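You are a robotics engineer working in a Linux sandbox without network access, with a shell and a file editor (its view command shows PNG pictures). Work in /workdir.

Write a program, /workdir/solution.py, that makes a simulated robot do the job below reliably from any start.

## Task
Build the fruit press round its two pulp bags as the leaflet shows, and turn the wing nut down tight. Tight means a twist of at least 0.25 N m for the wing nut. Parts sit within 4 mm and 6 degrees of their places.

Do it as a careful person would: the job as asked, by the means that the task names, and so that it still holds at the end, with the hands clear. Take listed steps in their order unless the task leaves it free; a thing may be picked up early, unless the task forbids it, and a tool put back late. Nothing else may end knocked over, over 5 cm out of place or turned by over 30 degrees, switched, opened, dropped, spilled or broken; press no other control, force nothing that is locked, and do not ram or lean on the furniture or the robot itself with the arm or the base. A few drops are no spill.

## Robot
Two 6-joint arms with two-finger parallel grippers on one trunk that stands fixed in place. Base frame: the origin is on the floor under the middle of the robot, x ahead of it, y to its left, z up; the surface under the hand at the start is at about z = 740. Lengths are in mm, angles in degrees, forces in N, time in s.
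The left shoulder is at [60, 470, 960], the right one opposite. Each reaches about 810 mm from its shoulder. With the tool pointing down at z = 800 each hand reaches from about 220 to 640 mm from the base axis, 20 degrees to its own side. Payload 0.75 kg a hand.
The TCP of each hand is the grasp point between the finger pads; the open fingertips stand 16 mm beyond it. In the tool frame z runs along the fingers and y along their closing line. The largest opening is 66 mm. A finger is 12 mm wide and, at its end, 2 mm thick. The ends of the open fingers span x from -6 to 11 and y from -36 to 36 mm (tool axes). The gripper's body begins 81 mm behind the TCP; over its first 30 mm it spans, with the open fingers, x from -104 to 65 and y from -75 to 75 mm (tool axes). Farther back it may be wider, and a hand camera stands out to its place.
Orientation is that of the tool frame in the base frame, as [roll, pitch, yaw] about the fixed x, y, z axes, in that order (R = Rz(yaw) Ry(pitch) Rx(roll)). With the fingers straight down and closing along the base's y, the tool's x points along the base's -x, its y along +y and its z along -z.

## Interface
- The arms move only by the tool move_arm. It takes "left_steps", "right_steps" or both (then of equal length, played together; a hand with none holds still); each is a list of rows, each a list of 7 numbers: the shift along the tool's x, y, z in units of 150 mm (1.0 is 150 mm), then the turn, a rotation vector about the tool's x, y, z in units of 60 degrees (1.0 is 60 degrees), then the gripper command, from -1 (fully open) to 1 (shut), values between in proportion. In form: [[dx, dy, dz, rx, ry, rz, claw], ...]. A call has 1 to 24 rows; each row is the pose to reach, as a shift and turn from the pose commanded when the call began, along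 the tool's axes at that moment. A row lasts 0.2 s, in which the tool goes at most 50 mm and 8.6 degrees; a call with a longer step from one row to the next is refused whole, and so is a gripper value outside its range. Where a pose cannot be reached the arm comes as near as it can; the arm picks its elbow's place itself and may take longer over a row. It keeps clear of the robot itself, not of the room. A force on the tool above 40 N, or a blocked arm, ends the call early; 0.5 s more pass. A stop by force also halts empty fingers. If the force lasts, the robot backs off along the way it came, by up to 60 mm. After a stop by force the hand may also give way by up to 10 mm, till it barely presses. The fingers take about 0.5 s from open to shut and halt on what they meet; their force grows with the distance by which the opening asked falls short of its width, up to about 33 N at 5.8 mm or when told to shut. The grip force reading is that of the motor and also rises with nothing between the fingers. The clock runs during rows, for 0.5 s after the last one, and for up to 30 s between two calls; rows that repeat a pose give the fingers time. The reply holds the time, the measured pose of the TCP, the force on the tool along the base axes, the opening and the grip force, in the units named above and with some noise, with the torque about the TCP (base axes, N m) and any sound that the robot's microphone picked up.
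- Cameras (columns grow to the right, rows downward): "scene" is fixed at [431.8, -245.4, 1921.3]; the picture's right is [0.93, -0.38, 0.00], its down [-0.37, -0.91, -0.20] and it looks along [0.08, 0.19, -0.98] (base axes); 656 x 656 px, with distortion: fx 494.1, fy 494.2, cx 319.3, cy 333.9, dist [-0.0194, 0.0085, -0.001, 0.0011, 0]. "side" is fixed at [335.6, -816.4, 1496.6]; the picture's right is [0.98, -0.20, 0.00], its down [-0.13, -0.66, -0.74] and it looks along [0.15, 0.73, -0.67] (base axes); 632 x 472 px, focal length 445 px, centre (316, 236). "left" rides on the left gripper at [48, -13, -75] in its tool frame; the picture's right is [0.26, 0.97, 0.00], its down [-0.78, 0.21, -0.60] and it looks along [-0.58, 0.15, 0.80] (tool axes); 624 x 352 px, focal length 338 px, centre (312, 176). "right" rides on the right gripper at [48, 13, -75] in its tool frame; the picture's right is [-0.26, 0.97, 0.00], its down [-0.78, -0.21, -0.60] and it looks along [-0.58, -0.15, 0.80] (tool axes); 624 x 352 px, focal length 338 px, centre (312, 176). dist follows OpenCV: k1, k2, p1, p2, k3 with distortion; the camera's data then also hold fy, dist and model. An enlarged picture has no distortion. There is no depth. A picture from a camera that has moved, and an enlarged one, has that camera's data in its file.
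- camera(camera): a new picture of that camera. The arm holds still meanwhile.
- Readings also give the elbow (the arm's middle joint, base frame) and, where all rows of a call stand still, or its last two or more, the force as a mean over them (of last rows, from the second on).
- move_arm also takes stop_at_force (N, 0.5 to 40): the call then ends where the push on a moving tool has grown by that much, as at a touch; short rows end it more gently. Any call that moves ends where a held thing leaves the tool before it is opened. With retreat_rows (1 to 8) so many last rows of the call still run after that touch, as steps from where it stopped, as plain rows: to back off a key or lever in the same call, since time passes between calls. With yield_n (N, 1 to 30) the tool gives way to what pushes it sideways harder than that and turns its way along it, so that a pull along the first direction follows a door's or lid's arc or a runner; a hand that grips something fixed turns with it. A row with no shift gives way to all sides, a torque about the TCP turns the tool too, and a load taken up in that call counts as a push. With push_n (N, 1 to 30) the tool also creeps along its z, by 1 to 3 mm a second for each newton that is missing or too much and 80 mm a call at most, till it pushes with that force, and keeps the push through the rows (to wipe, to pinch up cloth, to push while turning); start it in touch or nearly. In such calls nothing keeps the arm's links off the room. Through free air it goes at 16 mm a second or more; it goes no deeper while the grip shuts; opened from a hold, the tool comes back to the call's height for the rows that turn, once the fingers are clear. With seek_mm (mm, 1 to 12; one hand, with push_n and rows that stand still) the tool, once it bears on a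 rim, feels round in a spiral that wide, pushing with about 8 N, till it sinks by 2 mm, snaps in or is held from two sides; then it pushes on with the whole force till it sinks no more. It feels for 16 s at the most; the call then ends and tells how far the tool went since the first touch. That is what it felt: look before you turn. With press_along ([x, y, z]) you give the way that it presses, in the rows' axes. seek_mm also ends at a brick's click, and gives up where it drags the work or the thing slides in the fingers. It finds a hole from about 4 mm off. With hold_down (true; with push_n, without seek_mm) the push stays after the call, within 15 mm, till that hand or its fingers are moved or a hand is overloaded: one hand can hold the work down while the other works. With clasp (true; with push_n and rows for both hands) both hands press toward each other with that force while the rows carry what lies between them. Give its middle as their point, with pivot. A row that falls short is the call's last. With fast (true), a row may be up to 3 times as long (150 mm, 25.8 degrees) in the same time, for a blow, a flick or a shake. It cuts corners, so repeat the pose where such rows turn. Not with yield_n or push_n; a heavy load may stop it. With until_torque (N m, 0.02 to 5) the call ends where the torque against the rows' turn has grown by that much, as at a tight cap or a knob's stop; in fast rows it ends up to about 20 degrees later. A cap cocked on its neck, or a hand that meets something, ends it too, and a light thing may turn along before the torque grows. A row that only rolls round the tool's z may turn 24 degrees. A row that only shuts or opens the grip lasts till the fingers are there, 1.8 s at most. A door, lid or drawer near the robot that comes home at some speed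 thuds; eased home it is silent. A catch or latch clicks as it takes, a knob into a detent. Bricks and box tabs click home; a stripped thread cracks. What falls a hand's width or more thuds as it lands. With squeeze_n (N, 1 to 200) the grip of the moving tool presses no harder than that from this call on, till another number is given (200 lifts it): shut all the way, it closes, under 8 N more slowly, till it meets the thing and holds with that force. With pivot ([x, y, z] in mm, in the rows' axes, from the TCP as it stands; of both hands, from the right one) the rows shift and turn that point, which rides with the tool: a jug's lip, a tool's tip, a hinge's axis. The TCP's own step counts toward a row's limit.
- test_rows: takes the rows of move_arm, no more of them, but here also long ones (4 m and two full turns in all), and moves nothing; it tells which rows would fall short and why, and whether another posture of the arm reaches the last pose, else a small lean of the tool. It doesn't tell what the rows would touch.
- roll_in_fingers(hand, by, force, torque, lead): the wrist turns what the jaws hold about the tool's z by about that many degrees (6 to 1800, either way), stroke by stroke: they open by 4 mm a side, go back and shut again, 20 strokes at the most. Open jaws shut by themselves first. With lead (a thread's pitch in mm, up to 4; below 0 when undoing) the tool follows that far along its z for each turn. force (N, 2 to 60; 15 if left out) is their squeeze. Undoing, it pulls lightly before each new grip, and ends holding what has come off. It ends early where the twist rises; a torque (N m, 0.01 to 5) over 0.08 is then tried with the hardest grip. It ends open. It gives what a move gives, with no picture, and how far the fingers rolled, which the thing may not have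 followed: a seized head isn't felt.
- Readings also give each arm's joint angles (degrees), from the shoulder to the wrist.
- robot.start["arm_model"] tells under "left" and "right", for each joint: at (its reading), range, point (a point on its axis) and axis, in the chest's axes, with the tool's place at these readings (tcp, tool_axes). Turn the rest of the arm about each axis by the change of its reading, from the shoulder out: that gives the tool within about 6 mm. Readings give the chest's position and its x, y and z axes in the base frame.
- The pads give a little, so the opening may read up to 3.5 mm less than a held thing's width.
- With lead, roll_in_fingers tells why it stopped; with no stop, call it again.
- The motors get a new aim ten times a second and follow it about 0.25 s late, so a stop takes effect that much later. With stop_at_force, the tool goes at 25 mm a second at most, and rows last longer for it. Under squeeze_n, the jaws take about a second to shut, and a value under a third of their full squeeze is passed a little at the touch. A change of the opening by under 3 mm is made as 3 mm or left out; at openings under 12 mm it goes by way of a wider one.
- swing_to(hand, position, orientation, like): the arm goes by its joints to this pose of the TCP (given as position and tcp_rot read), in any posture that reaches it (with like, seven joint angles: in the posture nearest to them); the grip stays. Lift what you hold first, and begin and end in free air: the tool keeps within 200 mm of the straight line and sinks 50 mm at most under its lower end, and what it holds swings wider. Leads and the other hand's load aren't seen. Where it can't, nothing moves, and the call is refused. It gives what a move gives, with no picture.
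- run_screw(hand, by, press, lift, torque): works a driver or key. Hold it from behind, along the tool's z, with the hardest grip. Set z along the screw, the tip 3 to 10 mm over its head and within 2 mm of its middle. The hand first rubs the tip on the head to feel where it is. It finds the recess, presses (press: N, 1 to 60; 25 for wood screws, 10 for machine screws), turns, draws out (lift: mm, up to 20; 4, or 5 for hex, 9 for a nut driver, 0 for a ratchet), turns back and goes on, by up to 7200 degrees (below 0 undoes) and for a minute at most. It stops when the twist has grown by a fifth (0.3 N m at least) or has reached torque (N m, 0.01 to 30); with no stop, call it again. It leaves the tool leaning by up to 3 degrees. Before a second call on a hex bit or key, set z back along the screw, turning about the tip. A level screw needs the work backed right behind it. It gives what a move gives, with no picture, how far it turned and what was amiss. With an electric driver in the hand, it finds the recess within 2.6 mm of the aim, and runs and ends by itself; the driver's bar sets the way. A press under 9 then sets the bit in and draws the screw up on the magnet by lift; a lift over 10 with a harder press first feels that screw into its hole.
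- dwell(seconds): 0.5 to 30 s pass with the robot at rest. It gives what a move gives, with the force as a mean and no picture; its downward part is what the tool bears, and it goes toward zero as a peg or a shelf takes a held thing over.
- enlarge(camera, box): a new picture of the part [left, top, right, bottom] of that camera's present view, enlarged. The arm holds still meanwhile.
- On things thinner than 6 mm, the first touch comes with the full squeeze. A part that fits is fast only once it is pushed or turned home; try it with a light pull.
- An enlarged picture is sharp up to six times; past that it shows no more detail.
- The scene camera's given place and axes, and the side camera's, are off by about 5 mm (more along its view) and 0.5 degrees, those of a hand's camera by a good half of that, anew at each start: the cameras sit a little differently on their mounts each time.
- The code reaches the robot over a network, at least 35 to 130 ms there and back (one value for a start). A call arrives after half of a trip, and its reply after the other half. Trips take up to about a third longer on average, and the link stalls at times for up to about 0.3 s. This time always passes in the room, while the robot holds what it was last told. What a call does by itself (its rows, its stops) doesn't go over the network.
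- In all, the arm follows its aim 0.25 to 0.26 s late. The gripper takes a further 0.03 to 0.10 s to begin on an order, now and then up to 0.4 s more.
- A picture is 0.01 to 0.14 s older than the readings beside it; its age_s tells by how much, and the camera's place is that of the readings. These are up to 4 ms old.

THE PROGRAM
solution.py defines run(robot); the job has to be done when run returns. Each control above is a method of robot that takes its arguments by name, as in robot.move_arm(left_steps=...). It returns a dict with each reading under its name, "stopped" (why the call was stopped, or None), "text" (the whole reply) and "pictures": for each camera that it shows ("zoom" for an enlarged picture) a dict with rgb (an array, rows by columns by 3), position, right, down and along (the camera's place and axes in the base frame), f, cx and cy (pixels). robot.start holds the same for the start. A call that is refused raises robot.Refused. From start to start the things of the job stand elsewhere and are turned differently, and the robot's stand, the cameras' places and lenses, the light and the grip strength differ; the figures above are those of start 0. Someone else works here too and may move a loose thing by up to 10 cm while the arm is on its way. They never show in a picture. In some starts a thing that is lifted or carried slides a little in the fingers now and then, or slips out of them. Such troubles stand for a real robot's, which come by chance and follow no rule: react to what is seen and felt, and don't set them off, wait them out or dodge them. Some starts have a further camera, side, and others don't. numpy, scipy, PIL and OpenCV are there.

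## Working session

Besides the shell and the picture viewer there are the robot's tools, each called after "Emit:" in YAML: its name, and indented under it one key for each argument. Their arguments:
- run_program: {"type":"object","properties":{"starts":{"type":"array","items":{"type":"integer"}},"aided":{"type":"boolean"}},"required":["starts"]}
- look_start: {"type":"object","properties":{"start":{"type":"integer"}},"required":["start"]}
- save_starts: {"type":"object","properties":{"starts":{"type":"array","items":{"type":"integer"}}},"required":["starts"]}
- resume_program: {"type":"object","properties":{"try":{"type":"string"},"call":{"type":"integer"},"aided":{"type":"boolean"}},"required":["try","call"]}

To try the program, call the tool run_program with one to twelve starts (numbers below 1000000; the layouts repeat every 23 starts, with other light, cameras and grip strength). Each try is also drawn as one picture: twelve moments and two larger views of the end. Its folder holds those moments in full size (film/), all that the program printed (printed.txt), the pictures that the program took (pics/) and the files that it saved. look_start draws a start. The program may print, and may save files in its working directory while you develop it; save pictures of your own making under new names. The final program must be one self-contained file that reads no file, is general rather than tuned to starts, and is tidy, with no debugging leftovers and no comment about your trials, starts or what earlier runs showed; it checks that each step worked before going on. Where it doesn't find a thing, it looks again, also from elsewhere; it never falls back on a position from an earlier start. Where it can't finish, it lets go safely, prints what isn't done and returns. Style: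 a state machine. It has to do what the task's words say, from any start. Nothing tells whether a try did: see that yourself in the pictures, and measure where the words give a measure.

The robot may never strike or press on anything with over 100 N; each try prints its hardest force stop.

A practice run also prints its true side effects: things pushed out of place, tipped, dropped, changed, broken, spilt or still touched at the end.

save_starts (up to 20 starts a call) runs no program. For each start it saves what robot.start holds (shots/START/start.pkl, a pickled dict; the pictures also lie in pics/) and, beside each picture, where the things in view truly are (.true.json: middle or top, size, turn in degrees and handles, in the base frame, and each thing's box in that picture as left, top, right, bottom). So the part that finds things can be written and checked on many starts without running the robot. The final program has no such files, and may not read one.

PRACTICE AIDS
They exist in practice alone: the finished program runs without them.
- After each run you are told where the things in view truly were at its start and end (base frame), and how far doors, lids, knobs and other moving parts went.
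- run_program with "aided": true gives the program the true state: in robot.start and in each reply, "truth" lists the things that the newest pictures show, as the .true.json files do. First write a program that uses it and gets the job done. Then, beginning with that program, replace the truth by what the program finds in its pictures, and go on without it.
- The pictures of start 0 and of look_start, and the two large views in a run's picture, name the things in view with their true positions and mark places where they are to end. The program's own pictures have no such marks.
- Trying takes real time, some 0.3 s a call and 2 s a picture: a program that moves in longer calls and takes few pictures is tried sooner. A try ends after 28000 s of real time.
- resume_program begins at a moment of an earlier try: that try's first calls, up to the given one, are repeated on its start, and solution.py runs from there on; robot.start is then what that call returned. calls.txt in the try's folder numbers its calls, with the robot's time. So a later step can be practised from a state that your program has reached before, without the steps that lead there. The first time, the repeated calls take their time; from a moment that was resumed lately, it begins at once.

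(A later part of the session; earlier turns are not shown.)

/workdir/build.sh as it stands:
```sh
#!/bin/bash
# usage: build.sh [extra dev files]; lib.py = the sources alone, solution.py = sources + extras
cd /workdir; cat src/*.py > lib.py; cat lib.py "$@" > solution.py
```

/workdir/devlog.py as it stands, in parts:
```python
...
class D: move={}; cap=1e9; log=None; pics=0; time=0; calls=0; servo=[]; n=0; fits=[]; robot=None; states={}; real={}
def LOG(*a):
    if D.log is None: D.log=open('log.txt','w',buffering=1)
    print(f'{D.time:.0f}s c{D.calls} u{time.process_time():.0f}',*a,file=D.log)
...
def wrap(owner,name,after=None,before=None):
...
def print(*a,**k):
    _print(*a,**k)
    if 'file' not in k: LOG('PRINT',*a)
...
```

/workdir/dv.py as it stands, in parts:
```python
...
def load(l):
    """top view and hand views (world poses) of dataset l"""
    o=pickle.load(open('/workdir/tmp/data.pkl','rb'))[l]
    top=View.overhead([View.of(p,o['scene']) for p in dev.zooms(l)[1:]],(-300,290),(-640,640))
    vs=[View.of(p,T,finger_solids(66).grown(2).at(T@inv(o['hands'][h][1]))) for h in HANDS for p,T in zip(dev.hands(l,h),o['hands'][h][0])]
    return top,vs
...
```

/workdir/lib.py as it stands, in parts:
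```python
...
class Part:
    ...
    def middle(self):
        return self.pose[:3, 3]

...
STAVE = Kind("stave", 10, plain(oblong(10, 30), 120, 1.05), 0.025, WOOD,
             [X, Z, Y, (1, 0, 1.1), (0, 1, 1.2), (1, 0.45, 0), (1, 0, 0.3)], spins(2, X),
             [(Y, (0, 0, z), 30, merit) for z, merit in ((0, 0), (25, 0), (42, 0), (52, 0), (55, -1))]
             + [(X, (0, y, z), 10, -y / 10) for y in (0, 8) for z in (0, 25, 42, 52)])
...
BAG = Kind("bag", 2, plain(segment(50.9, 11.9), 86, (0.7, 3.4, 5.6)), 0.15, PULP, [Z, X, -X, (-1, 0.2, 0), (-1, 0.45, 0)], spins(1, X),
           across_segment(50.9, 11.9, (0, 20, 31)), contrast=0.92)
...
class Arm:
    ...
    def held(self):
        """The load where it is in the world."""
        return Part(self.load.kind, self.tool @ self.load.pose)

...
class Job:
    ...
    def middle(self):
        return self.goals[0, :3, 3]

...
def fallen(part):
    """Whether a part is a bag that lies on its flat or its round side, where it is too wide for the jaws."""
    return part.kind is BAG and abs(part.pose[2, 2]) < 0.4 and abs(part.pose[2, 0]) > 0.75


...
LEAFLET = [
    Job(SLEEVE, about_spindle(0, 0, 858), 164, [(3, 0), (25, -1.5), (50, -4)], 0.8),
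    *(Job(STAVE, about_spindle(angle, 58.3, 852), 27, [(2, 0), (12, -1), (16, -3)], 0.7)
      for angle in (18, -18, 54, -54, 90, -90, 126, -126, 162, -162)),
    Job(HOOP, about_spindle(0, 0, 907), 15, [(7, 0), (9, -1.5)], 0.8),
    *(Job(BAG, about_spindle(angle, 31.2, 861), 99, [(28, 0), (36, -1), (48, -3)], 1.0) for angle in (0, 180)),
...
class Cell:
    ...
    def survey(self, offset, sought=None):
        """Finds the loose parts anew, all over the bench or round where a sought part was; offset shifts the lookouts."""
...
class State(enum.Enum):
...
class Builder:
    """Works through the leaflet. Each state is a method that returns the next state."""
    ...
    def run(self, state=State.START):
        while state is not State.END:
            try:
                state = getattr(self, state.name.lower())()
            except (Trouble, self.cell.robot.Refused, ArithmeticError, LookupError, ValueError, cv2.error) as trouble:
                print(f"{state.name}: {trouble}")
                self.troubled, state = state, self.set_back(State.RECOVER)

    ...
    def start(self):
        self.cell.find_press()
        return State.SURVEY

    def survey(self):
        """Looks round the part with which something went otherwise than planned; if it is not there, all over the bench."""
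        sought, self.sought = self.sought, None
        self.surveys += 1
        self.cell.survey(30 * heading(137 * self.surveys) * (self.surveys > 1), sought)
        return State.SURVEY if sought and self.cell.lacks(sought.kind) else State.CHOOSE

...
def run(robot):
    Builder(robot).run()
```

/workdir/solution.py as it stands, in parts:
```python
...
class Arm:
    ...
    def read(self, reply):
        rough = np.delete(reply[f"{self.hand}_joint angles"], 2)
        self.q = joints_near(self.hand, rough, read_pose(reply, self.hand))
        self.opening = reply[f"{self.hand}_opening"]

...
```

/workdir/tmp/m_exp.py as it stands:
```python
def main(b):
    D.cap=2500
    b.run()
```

```bash
cd /workdir && cat src/52_nudging.py; ./build.sh devlog.py tmp/m_exp.py; (time timeout 560 ./py mock.py 9 13) 2>&1 | tail -40
```

```text
# ---------------------------------------------------------------- planning to move a part with the fingertips

FINGERTIP, HOVER = np.array([5.5, 0, 16]), 7.0
# Parts under this weight may be dragged along the bench by their top, and passed to and fro.
LIGHT = 0.06
# Standing a bag up: how far the fingertips have drawn and sunk, and how hard they draw and press down.
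TIPPING = np.array([(0, 2, 0, 8), (7, 2, 2, 8), (28, 2, 2, 8), (35, 2, 0, 8), (70, 2, 0, 8), (84, -8, 0, 0)])
TIPPING_TOUCH = -11 * Z


class Nudge(Taking):
    """How the fingertips move a part without holding it. They come to it like in a Taking, go on by the
    shift touch, make a level stroke, and bring it from the pose start to the pose outcome.
    final: it can be taken there."""

    def __init__(self, arm, part, tool, opening, q, score, touch, stroke, outcome):
        super().__init__(arm, part, inv(part.pose) @ tool, None, opening, 0.0, q, score)
        self.touch, self.stroke, self.start, self.outcome, self.final = touch, stroke, part.pose, outcome, False
        self.tips = outcome[2, :3] @ part.pose[2, :3] < 0.7


class Contact:
    """The best tool poses in which an arm's fingertips can hover over a spot on a part."""

    def __init__(self, arm, part, spot, normal, opening, obstacles):
        self.arm, self.part, self.opening, self.obstacles = arm, part, opening, obstacles
        self.touch = -(HOVER + 5 * (normal[2] < 0.5) + opening / 5) * normal
        azimuths = [azimuth(-normal)] if opening else azimuth(part.middle - arm.shoulder) + np.arange(-100, 101, 20)
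        aims = (turn(Z, azimuths)[:, None, None] @ turn(Y, np.arange(114, 181, 11))[:, None]
                @ turn(Z, [0, 180] + [90, -90] * (not opening))).reshape(-1, 4, 4)
        tools = shift(spot - self.touch) @ aims @ shift(-FINGERTIP)
        scores = appraise(arm, tools[:, None], opening, obstacles + part.solids)[0]
        self.tools = tools[ranked(scores + np.abs(aims[:, 2, 0]) - 2 * aims[:, :3, 2] @ normal, 36)[::1 if opening else 2]]

    def nudges(self, stroke, outcome):
        """The best Nudge, if any, that makes a stroke from here."""
        paths = shift(self.touch + np.outer((0, 0.3, 0.65, 1), stroke)) @ self.tools[:, None]
        scores, q = appraise(self.arm, paths, self.opening, self.obstacles)
        return [Nudge(self.arm, self.part, self.tools[i], self.opening, q[i], scores[i], self.touch, stroke, outcome)
                for i in ranked(scores - 0.07 * np.arange(len(paths)), 1)]


def flats(part):
    """Spots on a part, with their normals, that are wide enough for a fingertip."""
    spots, normals = apply(part.pose, part.kind.points), part.kind.normals @ part.pose[:3, :3].T
    around = 7 * unit(np.cross(normals[:, None], np.vstack([np.eye(3), -np.eye(3)])))
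    wide = part.solids.distance((spots - 3 * normals)[:, None] + around * (np.abs(around[..., 2:]) < 5.5), 1).max(1) < 0
    return spots[wide], normals[wide]


def handholds(part):
    """Spots far apart to push a part by its side, or to drag a light one by its top, each with its normal
    and the fingers' opening. A fallen bag is pushed by an end; spread fingers keep it from swerving."""
    if fallen(part):
        across, axis = unit(part.pose[:3, 1] * [1, 1, 0]), part.pose[:3, 2]
        return [(part.middle + 43 * end + aside * across, end, opening) for end in (axis, -axis)
                for aside, opening in ((0, 36.0), (0, 0.0), (25, 0.0), (-25, 0.0))]
    spots, normals = flats(part)
    tops, sides, holds = (normals[:, 2] > 0.65) & (part.kind.weight < LIGHT), np.abs(normals[:, 2] + 0.08) < 0.57, []
    inside = part.solids.distance((spots - 4 * normals)[:, None] + np.outer(np.arange(-30, 31), Z), 1) < 0
    lowest, height = inside.argmax(1) - 30, inside.sum(1)
    spots[:, 2] += sides * (lowest + np.minimum(height / 2, 15) - 4 * normals[:, 2])
    sides &= (lowest > -30) & (GROUND.distance(spots) > 3)
    for some, count in ((np.nonzero(tops)[0], 5), (np.nonzero(sides)[0], 12)):
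        chosen = list(some[:1])
        while len(chosen) < min(count, len(some)):
            marks = spots + 15 * normals
            chosen.append(some[np.linalg.norm(marks[some, None] - marks[chosen], axis=2).min(1).argmax()])
        holds += [(spots[i], normals[i], 0.0) for i in chosen]
    return holds


def unhindered(part, poses, obstacles):
    """Whether a part can go through the poses (last stack axis) without running into the obstacles."""
    sunk = np.minimum(obstacles.distance(apply(part.pose, part.kind.dots), 0), 0)
    return (obstacles.distance(apply(poses, part.kind.dots), 0) - sunk).min((-1, -2)) > -1.5


def settled(kind, T, obstacles):
    """How a part comes to lie from the pose T if there is nothing but level ground under it."""
    points = apply(T, kind.dots)
    outside = MAT_COLUMN.distance(points, 1)
    if outside.min() < 0 < outside.max() or obstacles.distance(points - 6 * Z, 1).min() < 0:
        return T
    ups = np.vstack([np.eye(3), -np.eye(3)]) @ T[:3, :3].T
    R = Rotation.align_vectors([Z], [ups[ups[:, 2].argmax()]])[0].as_matrix() @ T[:3, :3]
    return pose(R, [*T[:2, 3], (MAT if outside.max() <= 0 else TABLE) - (kind.corners @ R[2]).min()])


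def slidings(part, spot, normal, opening, obstacles, steps=8):
    """The strokes from a spot that slide a part along the bench, and not off it, each with its outcome.
    A part swerves when one fingertip pushes it by its side."""
    on_top = normal[2] > 0.5
    ways = AROUND if on_top else heading(azimuth(-normal) + np.array([0, 17, -17, 33, -33][:3 if opening else 5]))
    strokes = np.vstack([length * ways for length in (20, 40, 65, 95, 125)])
    gyration = 0.72 * ((part.points - part.middle)[:, :2] ** 2).sum(1).max()
    poses = [part.pose + np.zeros((len(strokes), 1, 1))]
    for step in range(steps):
        contact = spot + strokes * step / steps
        lever = (contact - poses[-1][:, :3, 3]) * [1, 1, 0]
        spin = (not on_top and not opening) * np.cross(lever, strokes / steps)[:, 2] / (gyration + (lever ** 2).sum(1))
        poses.append(shift(contact + strokes / steps) @ turn(Z, np.degrees(spin)) @ shift(-contact) @ poses[-1])
    x, y = poses[-1][:, :2, 3].T
    free = (x > np.clip(part.middle[0] - 21, -244, -200)) & (x < 260) & (np.abs(y) < 540)
    poses = np.stack(poses[1:], 1)
    free &= unhindered(part, poses, obstacles) & unhindered(part, pose(part.pose[:3, :3], poses[..., :3, 3]), GROUND)
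    if not on_top:
        free &= angle_between(-poses[:, -1, :3, :3] @ (normal @ part.pose[:3, :3]), strokes) < 50
    return zip(strokes[free], (settled(part.kind, T, obstacles) for T in poses[free, -1]))


def tippings(part, obstacles):
    """The ways to stand a fallen bag on an end: the fingertips press on it near that end and draw it over.
    For each end: tool paths with their merits, the stroke and the outcome. The mat's edge may be under
    the bag's side when it stands, but should not lie across its way."""
    askew, pitches, rolls = np.array(list(itertools.product((0, 18, -18, 36, -36), (58, 51, 44), (0, 180, 90, -90)))).T
    for way in np.outer((1, -1), part.pose[:3, 2])[:2 * fallen(part)]:
        ahead, up = unit(way * [1, 1, 0]), unit(Z - way[2] * way)
        hinge, spot = part.middle + 40 * way - 19.5 * up, part.middle + 22 * way + 19.5 * up
        poses = shift(hinge) @ turn(np.cross(Z, ahead), np.linspace(0, angle_between(way, -Z), 7)) @ shift(-hinge) @ part.pose
        outside = MAT_COLUMN.distance(apply(poses[-1], part.kind.corners))
        clear = max(outside.min(), -outside.max())
        if unhindered(part, shift(4 * Z) @ poses[1:], obstacles.grown(3)):
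            tools = shift(spot) @ pointing(azimuth(ahead) + askew, pitches, rolls) @ shift(-FINGERTIP)
            crossing = np.ptp(MAT_COLUMN.distance(poses[-1, :3, 3] + np.outer((0, 1), ahead))) ** 2
            merits = (crossing * (min(clear - 25, 0) / 4 - 8 * (clear < 2))
                      - np.abs(pitches - 57) / 10 - np.abs(askew) / 12 - (rolls % 180 == 0))
            stops = np.vstack([-TIPPING_TOUCH, TIPPING[[0, 4, 5], :2] @ [ahead, -Z]])
            yield shift(stops) @ tools[:, None], merits, TIPPING[-1, 0] * ahead, poses[-1]


def promise(shoulders, tools, openings, obstacles):
    """A score for tool poses that falls off smoothly where they are cramped or out of reach."""
    wrists = tools[..., None, :3, 3] - HAND * tools[..., None, :3, 2]
    stretch = np.linalg.norm(wrists - shoulders, axis=-1).min(-1)
    return hand_room(tools, openings, obstacles) / 2 - np.maximum(stretch - 540, 0) / 7


def prospect(shoulders, part, obstacles):
    """How handily a part would lie, to be taken or stood up."""
    if fallen(part):
        return max(((promise(shoulders, paths[::4], 0.0, obstacles).min(1) + merits[::4]).max()
                    for paths, merits, *_ in tippings(part, obstacles)), default=-40)
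    grasps = Grasps.of(part.kind)
    tools = part.pose @ grasps.poses
    twin, index = np.nonzero((tools[..., 2, 2] < -0.4) & (np.abs(tools[..., 2, 1]) < 0.6) & (tools[..., 2, 0] > -0.1))
    some = slice(0, None, len(index) // 100 + 1)
    scores = promise(shoulders, tools[twin, index][some], grasps.widths[index][some] + 2 * STAND_OFF, obstacles)
    return (np.sort(np.append(scores + grasps.merits[index][some], [-40] * 5))[-5:].mean()
            + obstacles.distance(part.points, 40).mean() / 6 - 10 * pinned(part, obstacles))


def staleness(part, touch, stroke, outcome, past):
    """What speaks against a nudge: that it leads to where the part lies or has lain,
    or that one of the past Nudges was like it and left the part here."""
    def alike(A, B):
        return np.exp(-(twist(inv(A) @ B @ part.kind.twins) ** 2).sum(1).min() / 400)

    return 4 * alike(part.pose, outcome) + sum(
        6 * alike(old.start, outcome)
        + 4 * alike(old.start, part.pose) * (angle_between(old.touch, touch) < 30) * (1 + (angle_between(old.stroke, stroke) < 40))
        for old in past)


def nudging_options(arms, part, obstacles, past):
    """The ways to nudge a part, each as its worth, its outcome, and a function that gives the Nudges for it."""
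    shoulders, prospects = np.array([arm.shoulder for arm in arms]), {}
    arms = [arm for arm, shoulder in zip(arms, shoulders) if np.linalg.norm(part.middle - shoulder) < 830]

    def tips(arm, paths, merits, stroke, outcome):
        scores, q = appraise(arm, paths, 0.0, obstacles)
        return [Nudge(arm, part, paths[i, 0], 0.0, q[i], scores[i] + merits[i] - merits.max(), TIPPING_TOUCH, stroke, outcome)
                for i in ranked(scores + merits, 6)[::2]]

    for (paths, merits, *move), arm in itertools.product(tippings(part, obstacles), arms):
        yield 9 + merits.max() - staleness(part, -Z, *move, past), move[1], functools.partial(tips, arm, paths, merits, *move)
    for hold in handholds(part):
        contacts = [contact for contact in (Contact(arm, part, *hold, obstacles) for arm in arms) if len(contact.tools)]
        for stroke, outcome in slidings(part, *hold, obstacles) if contacts else ():
            change = twist(shift(-part.middle) @ outcome @ inv(part.pose) @ shift(part.middle))
            key = tuple((change / 6).round())
            if key not in prospects:
                prospects[key] = (prospect(shoulders, Part(part.kind, outcome), obstacles)
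                                  - np.linalg.norm(change * [1, 1, 1, 0, 0, 1.5]) / 50)
            doubt = 2 * (hold[1][2] > 0.5) + (not hold[2]) + staleness(part, -hold[1], stroke, outcome, past)
            yield from ((prospects[key] - doubt, outcome, functools.partial(contact.nudges, stroke, outcome)) for contact in contacts)


def best_nudges(arms, parts, surroundings, failures, past, count):
    """Some possible Nudges with outcomes of all sorts, the best first."""
    options, found = [option for part in parts for option in nudging_options(arms, part, surroundings(part), past)], []
    for worth, outcome, nudges in sorted(options, key=lambda option: -option[0]):
        if len(found) < count and sum(gone(outcome, other.outcome) < 25 for other in found) < 2:
            for nudge in nudges():
                nudge.score += worth - 7 * likeness(nudge.tool, failures)
                found += [nudge] * nudge.find_way(surroundings(nudge.part))
    return sorted(found, key=lambda nudge: -nudge.score)


def plan_nudging(arms, parts, job, values, surroundings, failures, past):
    """The best Nudge after which one of the parts can be taken, else the one that lets a good one follow;
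    None if there is none."""
    def after(nudge):
        return arms, [Part(job.kind, nudge.outcome)], lambda _: surroundings(nudge.part)

    def outlook(nudge):
        following = [nudge] if nudge.tips else best_nudges(*after(nudge), [], [*past, nudge], 4)
        return nudge.score / 2 + max((then.score for then in following), default=-60)

    nudges = best_nudges(arms, parts, surroundings, failures, past, 30)
    for nudge in nudges[:12]:
        _, moved, others = after(nudge)
        nudge.final = nudge.score > 7 if nudge.tips else bool(plan_picking(arms, moved, job, values, others, [], SQUARE))
        if nudge.final:
            return nudge
    return max(nudges, key=outlook, default=None)


def plan_adjusting(arms, part, goal, obstacles):
    """The best Nudge that drags a part in the press by its top to a goal close by; None if there is none.
    From its trailing end, a tall part is least likely to tip."""
    spots, normals = flats(part)
    nudges, way = [], unit((goal[:3, 3] - part.middle) * [1, 1, 0])
    for spot in spots[normals[:, 2] > 0.9]:
        stroke = (apply(goal @ inv(part.pose), spot[None])[0] - spot) * [1, 1, 0]
        outcome = shift(stroke) @ part.pose
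        left = np.linalg.norm(apply(outcome - goal, part.kind.corners)[:, :2], axis=1).max()
        for nudge in (nudge for arm in arms for nudge in Contact(arm, part, spot, Z, 0.0, obstacles).nudges(stroke, outcome)):
            nudge.score -= 2 * left + (spot - part.middle) @ way / 8
            nudges.append(nudge)
    return next((nudge for nudge in sorted(nudges, key=lambda nudge: -nudge.score)[:10] if nudge.find_way(obstacles)), None)
9: sim 1200s pics 426 calls 1057 cpu 75 | The press is built and the wing nut is tight.
13: sim 1169s pics 407 calls 1035 cpu 69 | CHOOSE: no stave is in view | EXAMINE: the bag does not show clearly in the hand | The press is built and the wing nut is tight.

real	1m17.194s
user	2m22.701s
sys	0m3.019s
```

```bash
cd /workdir && cat src/55_leaflet.py && cat src/60_cell.py && sed -n 1,60p tmp/t3.py
```

```text
# ---------------------------------------------------------------- the leaflet

def about_spindle(angle, radius, height):
    return turn(Z, angle) @ shift((radius, 0, height))


LEAFLET = [
    Job(SLEEVE, about_spindle(0, 0, 858), 164, [(3, 0), (25, -1.5), (50, -4)], 0.8),
    *(Job(STAVE, about_spindle(angle, 58.3, 852), 27, [(2, 0), (12, -1), (16, -3)], 0.7)
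      for angle in (18, -18, 54, -54, 90, -90, 126, -126, 162, -162)),
    Job(HOOP, about_spindle(0, 0, 907), 15, [(7, 0), (9, -1.5)], 0.8),
    *(Job(BAG, about_spindle(angle, 31.2, 861), 99, [(28, 0), (36, -1), (48, -3)], 1.0) for angle in (0, 180)),
    *(Job(BOARD, about_spindle(angle, 30.2, 915), 13, [(1, 0), (4, -1), (7, -2.5)], 0.8) for angle in (90, -90)),
    *(Job(BLOCK, about_spindle(angle, 21.5, 938), 3, [(0, 0)], 0.8) for angle in (0, 180)),
    Job(PLATE, about_spindle(0, 0, 956), 32, [(0, 0), (5, -1)], 0.8),
    Job(NUT, about_spindle(np.arange(0, 180, 30), 0, 987.2), 8, [(2, 0)], 0.6),
]


# ---------------------------------------------------------------- the bench as the robot knows it

# Where the left camera looks at the bench from, and at what (base frame); the right one mirrors it.
LOOKOUTS = np.array([
    [(400, 170, 1090), (540, 20, 800)], [(500, 270, 1050), (540, 50, 790)], [(300, 120, 1030), (470, 40, 780)],
    [(400, 290, 1050), (370, 100, 755)], [(330, 260, 1050), (400, 420, 755)], [(470, 330, 1050), (610, 450, 755)],
    [(540, 400, 1030), (630, 220, 755)]], float)
UNKNOWN = Solids.box((-300, 400), (-620, 620), (TABLE, 890))
CLEAR_FIT = 0.5


class Cell:
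    """The two arms, the scene camera, and the parts that lie loose or are built in, the base first."""

    def __init__(self, robot):
        self.robot, self.arms = robot, [Arm(robot, hand) for hand in HANDS]
        self.loose, self.built, self.stands = [], [Part(BASE, np.eye(4))], RACK_SOLID
        self.scene = self.close_up = None

    @property
    def press(self):
        return self.built[0].pose

    @property
    def cover(self):
        return RACK_SOLID + bodies(self.built)

    def other(self, arm):
        return self.arms[arm is self.arms[0]]

    def obstacles(self, but=None):
        return self.stands + bodies(part for part in self.loose + self.built if part is not but)

    # Moving

    def go(self, arm, q, extra=Solids()):
        """Swings an arm to the readings q, clear of everything; tells whether there was a way."""
        other = self.other(arm)
        extra = extra + other.solids() + (other.held.solids if other.load else Solids())
        stops = route(arm, q, self.obstacles() + GROUND + extra)
        if stops:
            arm.swing(*stops)
        return stops is not None

    def park(self, arm, extra=Solids()):
        if not arm.parked and not self.go(arm, PARKED, extra):
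            raise Trouble(f"the {arm.hand} arm has no way back")

    def travel(self, arm, q, later=(), extra=Solids()):
        """Swings an arm to the readings q; parks the other if it is in the way of this or of later postures."""
        other = self.other(arm)
        if arm.room(np.array([q, *later]), other.solids()).min() < 25 or not self.go(arm, q, extra):
            self.park(other, extra)
            if not self.go(arm, q, extra):
                raise Trouble(f"the {arm.hand} arm finds no way to its work")

    # Looking

    def zoom(self, point, half, cover=Solids()):
        """An enlarged view from the scene camera that reaches half mm to each side of a point."""
        whole = self.robot.start["pictures"]["scene"]
        local = apply(inv(self.scene), point[None])[0] / [1, 1, whole["f"]]
        half, size = half / local[2], np.array(whole["rgb"].shape[1::-1])
        middle = np.clip(local[:2] / local[2] + (whole["cx"], whole["cy"]), half, size - half)
        picture = self.robot.enlarge(camera="scene", box=[*map(float, middle - half), *map(float, middle + half)])
        view = View.of(picture["pictures"]["zoom"], self.scene, cover)
        view.doubt = spread([0.6, 0.6, 1.5, 0.03, 0.03, 0.1])
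        return view

    def find_press(self):
        """Clears the view and sets up the world frame."""
        for arm in self.arms:
            arm.swing(PARKED)
        height, width = self.robot.start["pictures"]["scene"]["rgb"].shape[:2]
        picture = self.robot.enlarge(camera="scene", box=[0, 0, width, height])["pictures"]["zoom"]
        base = find_kit(picture)
        self.scene, self.stands = base @ camera_pose(picture), RACK_SOLID + FURNITURE + TRUNK.at(base)
        for arm in self.arms:
            arm.calibration.base = base

    def overhead(self):
        tiles = [self.zoom(np.array([x, y, MAT]), 205) for y in (-420, -140, 140, 420) for x in (-130, 120)]
        top = View.overhead(tiles, (-300, 290), (-640, 640))
        before, top.doubt = top.T, spread([12, 12, 8, 0.5, 0.5, 0.6])
        if not locate_camera(top, self.built):
            raise Trouble("the scene camera does not show the press clearly")
        self.scene = top.T @ inv(before) @ self.scene
        return top

    def press_zoom(self, cover):
        """An enlarged view of the press. The first places that view for good; later ones follow the press
        if it has been pushed."""
        view = self.zoom(890 * Z, 140, cover)
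        if not self.close_up:
            locate_camera(view, self.built)
            self.close_up = view.T, view.doubt
        view.T, view.doubt = self.close_up[0], np.zeros((6, 6))
        for sigma, coarse in ((1.5, (3, 2)), (18, (16, 10, 6, 3, 2))):
            fit = Fit(BASE.edges, self.press, [view], self.press, spread([sigma, sigma, 0.01, 0.01, 0.01, sigma / 2]),
                      bodies(self.built[1:]), BASE.core).solve(coarse, count=240, keep=2)
            if fit.count < 40 or fit.quality > 0.7:
                break
        if fit.count >= 40 and fit.quality > 0.7 and np.linalg.norm(fit.d) > 0.7:
            push = fit.pose @ inv(self.press)
            for part in self.built:
                part.pose = push @ part.pose
        view.doubt = self.close_up[1]
        return view

    def look_round(self, arm, lookouts):
        """Views of the bench from near some lookouts; each calibrates the arm further."""
        views, missed = [], []
        near = np.array(list(itertools.product((0, -35, -70), (0, 35, -35), (0, -30))), float)
        for eye, target in lookouts:
            q = viewpoint(arm, eye + near, target, lambda place: -np.linalg.norm(place - eye) / 25, self.obstacles() + UNKNOWN)
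            if q is not None and self.go(arm, q, UNKNOWN):
                arm.glide(arm.calibration.tool(q) @ shift(4 * Z))
                views.append(arm.picture())
                missed += [views[-1]] * (not arm.calibrate(views[-1], self.built))
        self.park(arm, UNKNOWN)
        for view in missed:
            arm.calibrate(view, self.built)
        if len(arm.calibration.sightings) < 3:
            raise Trouble(f"the {arm.hand} camera does not show the press clearly")
        return views

    def survey(self, offset, sought=None):
        """Finds the loose parts anew, all over the bench or round where a sought part was; offset shifts the lookouts."""
        for arm in self.arms:
            self.park(arm)
            arm.aim_afresh(PARKED)
        if self.close_up:
            self.press_zoom(Solids())
        top = self.overhead()
        if not self.close_up:
            self.press_zoom(Solids())
        lookouts = np.array([apply(arm.calibration.base, (LOOKOUTS + [offset, 0 * offset]) * [1, SIDE[arm.hand], 1])
                             for arm in self.arms])
        wanted = np.ones(lookouts.shape[:2], bool)
        if sought:
            self.loose += [sought] * (sought not in self.loose)
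            eyes, targets, spot = lookouts[:, :, 0], lookouts[:, :, 1], sought.middle
            cost = angle_between(targets - eyes, spot - eyes) + np.linalg.norm(spot - eyes, axis=2) / 10
            wanted = cost <= np.sort(cost, None)[3]
            targets += (spot - targets) * 0.6
        views = [view for arm, some, chosen in zip(self.arms, lookouts, wanted) for view in self.look_round(arm, some[chosen])]
        self.loose = Finder(top, views, self.built).find(self.loose)

    def lacks(self, kind):
        return sum(part.kind is kind for part in self.loose + self.built) < kind.count

    def watch(self, arm, points, cover, keep_off, extra=Solids()):
        """Brings an arm's camera to where it sees most of some points, well clear of keep_off."""
        target, elevations = points.mean(0), np.radians([25, 40, 55, 70])
        ways = (AROUND[:, None] * np.cos(elevations)[:, None] + np.outer(np.sin(elevations), Z)).reshape(-1, 3)

        def worth(eye):
            return (12 * (1 - cover.hide(points, eye).mean()) - np.linalg.norm(eye - target) / 40
                    - 4 * abs(unit(eye - target)[2] - 0.7))

        q = viewpoint(arm, target + np.vstack([200 * ways, 260 * ways, 330 * ways]), target, worth,
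                      self.obstacles() + keep_off + extra, 1.5)
        if q is not None:
            arm.set_jaws(FULL_OPENING)
            if self.go(arm, q, extra):
                arm.glide(arm.calibration.tool(q) @ shift(3 * Z))

    def press_views(self, load=Solids()):
        """Views of the press from all cameras that face it, placed by the fixed things in them."""
        views = [self.press_zoom(Solids.union(arm.solids() for arm in self.arms).grown(2) + load)]
        views[0].cover = Solids.union(arm.solids() for arm in self.arms).grown(2)
        for arm in self.arms:
            camera = arm.tool @ arm.calibration.mount
            if angle_between(camera[:3, 2], 900 * Z - camera[:3, 3]) < 75 and not arm.parked:
                views.append(arm.picture(self.other(arm).solids()))
                arm.calibrate(views[-1], self.built, load)
        return views

    def measure(self, part, views, frame, sigmas, wide, cover, others=()):
        """The part as the views show it. Beforehand it is known to within sigmas along a frame's axes;
        if it does not show there, it is sought at some other poses and within wide."""
        def fit(start, scatter, coarse, count):
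            fit = Fit(part.kind.edges, start, views, frame, spread(scatter), cover, part.kind.core).solve(coarse, count=count)
            return Part(part.kind, fit.pose, fit.quality / part.kind.contrast)

        best = fit(part.pose, sigmas, (4, 3, 2), 240)
        for search in [*((T, sigmas, (4, 3, 2), 240) for T in others), (part.pose, wide, (10, 6, 4, 3, 2), 960)]:
            if best.quality < 0.68:
                seen = fit(*search)
                best = seen if seen.quality > best.quality + (0.09 if best.quality > CLEAR_FIT else 0.03) else best
        return best
"""cache the hard cases once; then run the chains on them only"""
import sys,os; sys.path.insert(0,'/workdir/tmp')
from t2 import *
def cases(l):
    f=f'/workdir/tmp/hard{l}.pkl'
    if not os.path.exists(f):
        arms,loose,stands=setup(l); built=[Part(BASE,np.eye(4))]; C=[]
        for j,job in enumerate(LEAFLET[:14]):
            parts=[p for p in loose if p.kind is job.kind]; sur=lambda but:stands+bodies(p for p in loose+built if p is not but)
            if parts and job.kind in (STAVE,BAG):
                V={a:job.values(a,sur(None)) for a in arms}; tk=plan_taking(arms,parts,job,V,sur,[])
                if not tk or (tk.skew>20 and job.kind is STAVE):
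                    C.append((j,[(p.kind.name,p.pose.copy()) for p in loose])); hard=[p for p in parts]
                    for p in parts: loose.remove(p)
                else: loose.remove(tk.part)
            elif parts: loose.remove(parts[0])
            built.append(Part(job.kind,job.goals[0]))
        pickle.dump(C,open(f,'wb'))
    return pickle.load(open(f,'rb'))
def go(l):
    out=''; rng=np.random.default_rng(l+int(os.environ.get('SEED',0)))
    for j,L in cases(l):
        if LEAFLET[j].kind.name not in os.environ.get('KIND','stave bag'): continue
        arms,_,stands=setup(l); loose=[Part(K[n],T) for n,T in L]; built=[Part(BASE,np.eye(4))]+[Part(x.kind,x.goals[0]) for x in LEAFLET[:j]]
        sur=lambda but:stands+bodies(p for p in loose+built if p is not but); kind=LEAFLET[j].kind
        while LEAFLET[j].kind is kind and (parts:=[p for p in loose if p.kind is kind]):
            head=' '.join(f'{p.middle.round()}ax{p.pose[:3,2].round(1)}' for p in parts[:3])
            tk,o,n=chain(arms,parts,LEAFLET[j],sur,float(os.environ.get('NOISE',0)),rng)
            if n or not tk: out+=f'{l} {kind.name} {head}{o}\n'
            loose.remove(tk.part if tk else parts[0]); built.append(Part(kind,LEAFLET[j].goals[0])); j+=1
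    return tidy(out)
if __name__=='__main__':
    from multiprocessing import Pool
    for o in Pool(2).imap(go,list(map(int,sys.argv[1:])) or range(23)): print(o,end='',flush=True)
```

```bash
cd /workdir && cat > tmp/mk_exp.py <<'EOF'
import pickle,glob,numpy as np,os
T={}
for l in range(23):
    f=f'/workdir/tmp/hard{l}.pkl'
    if not os.path.exists(f): continue
    C=pickle.load(open(f,'rb'))
    if not C: continue
    j,L=C[0]
    hard=[P[:2,3].round().tolist() for n,P in L if n=='stave'] if j<=10 else []
    sig=[P[:2,3].round().tolist() for n,P in L if n in('board','block','plate')]
    T[l]=(sig,hard); print(l,[c[0] for c in C],hard)
T[19]=(T[19][0],[[0,189]])
open('/workdir/tmp/m_hard.py','w').write('TABLE_='+repr(T)+'''
def main(b):
    D.cap=800
    b.start(); b.survey(); c=b.cell
    mine=np.array([p.middle[:2] for p in c.loose if p.kind.name in('board','block','plate')])
    l=min(TABLE_,key=lambda l:np.linalg.norm(np.array(TABLE_[l][0])[:,None]-mine,axis=2).min(1).mean())
    hard=np.array(TABLE_[l][1]).reshape(-1,2)
    staves=[p for p in c.loose if p.kind is STAVE]
    mark=[min(staves,key=lambda p:np.linalg.norm(p.middle[:2]-h)) for h in hard]
    bags=[p for p in c.loose if p.kind is BAG and fallen(p)]
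    easy=[p.middle.copy() for p in c.loose if p not in mark and p not in bags and p.kind in(STAVE,BAG)]
    LOG('LAYOUT',l,[p.middle.round() for p in mark+bags])
    b.jobs=LEAFLET[12:12+len(bags)]+LEAFLET[1:1+len(mark)]
    b.jobs=LEAFLET[1:1+len(mark)]+LEAFLET[12:12+len(bags)]
    plan_for=b.plan_for
    def only(parts):
        parts=[p for p in parts if min(np.linalg.norm(p.middle-e) for e in easy)>14]
        return plan_for(parts) if parts else None
    b.plan_for=only
    b.crank=b.finish
    Builder.PATIENCE=9
    b.run(State.CHOOSE)
def _loose(r,b,cell,arm): LOG('WORK LOOSE',r,arm.held.middle)
wrap(globals(),'work_loose',_loose)
''')
EOF
python tmp/mk_exp.py
```

```text
1 [9, 13] [[110.0, 144.0], [111.0, 296.0]]
4 [9, 13] [[82.0, 126.0], [-224.0, 131.0]]
7 [9, 13] [[181.0, 347.0], [119.0, 279.0]]
9 [13] []
10 [13] []
15 [9] [[20.0, 131.0], [131.0, 180.0]]
16 [13] []
17 [9] [[-44.0, 140.0], [121.0, 226.0]]
18 [9] [[77.0, 101.0], [103.0, 139.0]]
19 [13] []
```

```bash
cd /workdir && ./build.sh devlog.py tmp/m_hard.py && python -c "import ast;ast.parse(open('solution.py').read())"
```

```text
(no output)
```

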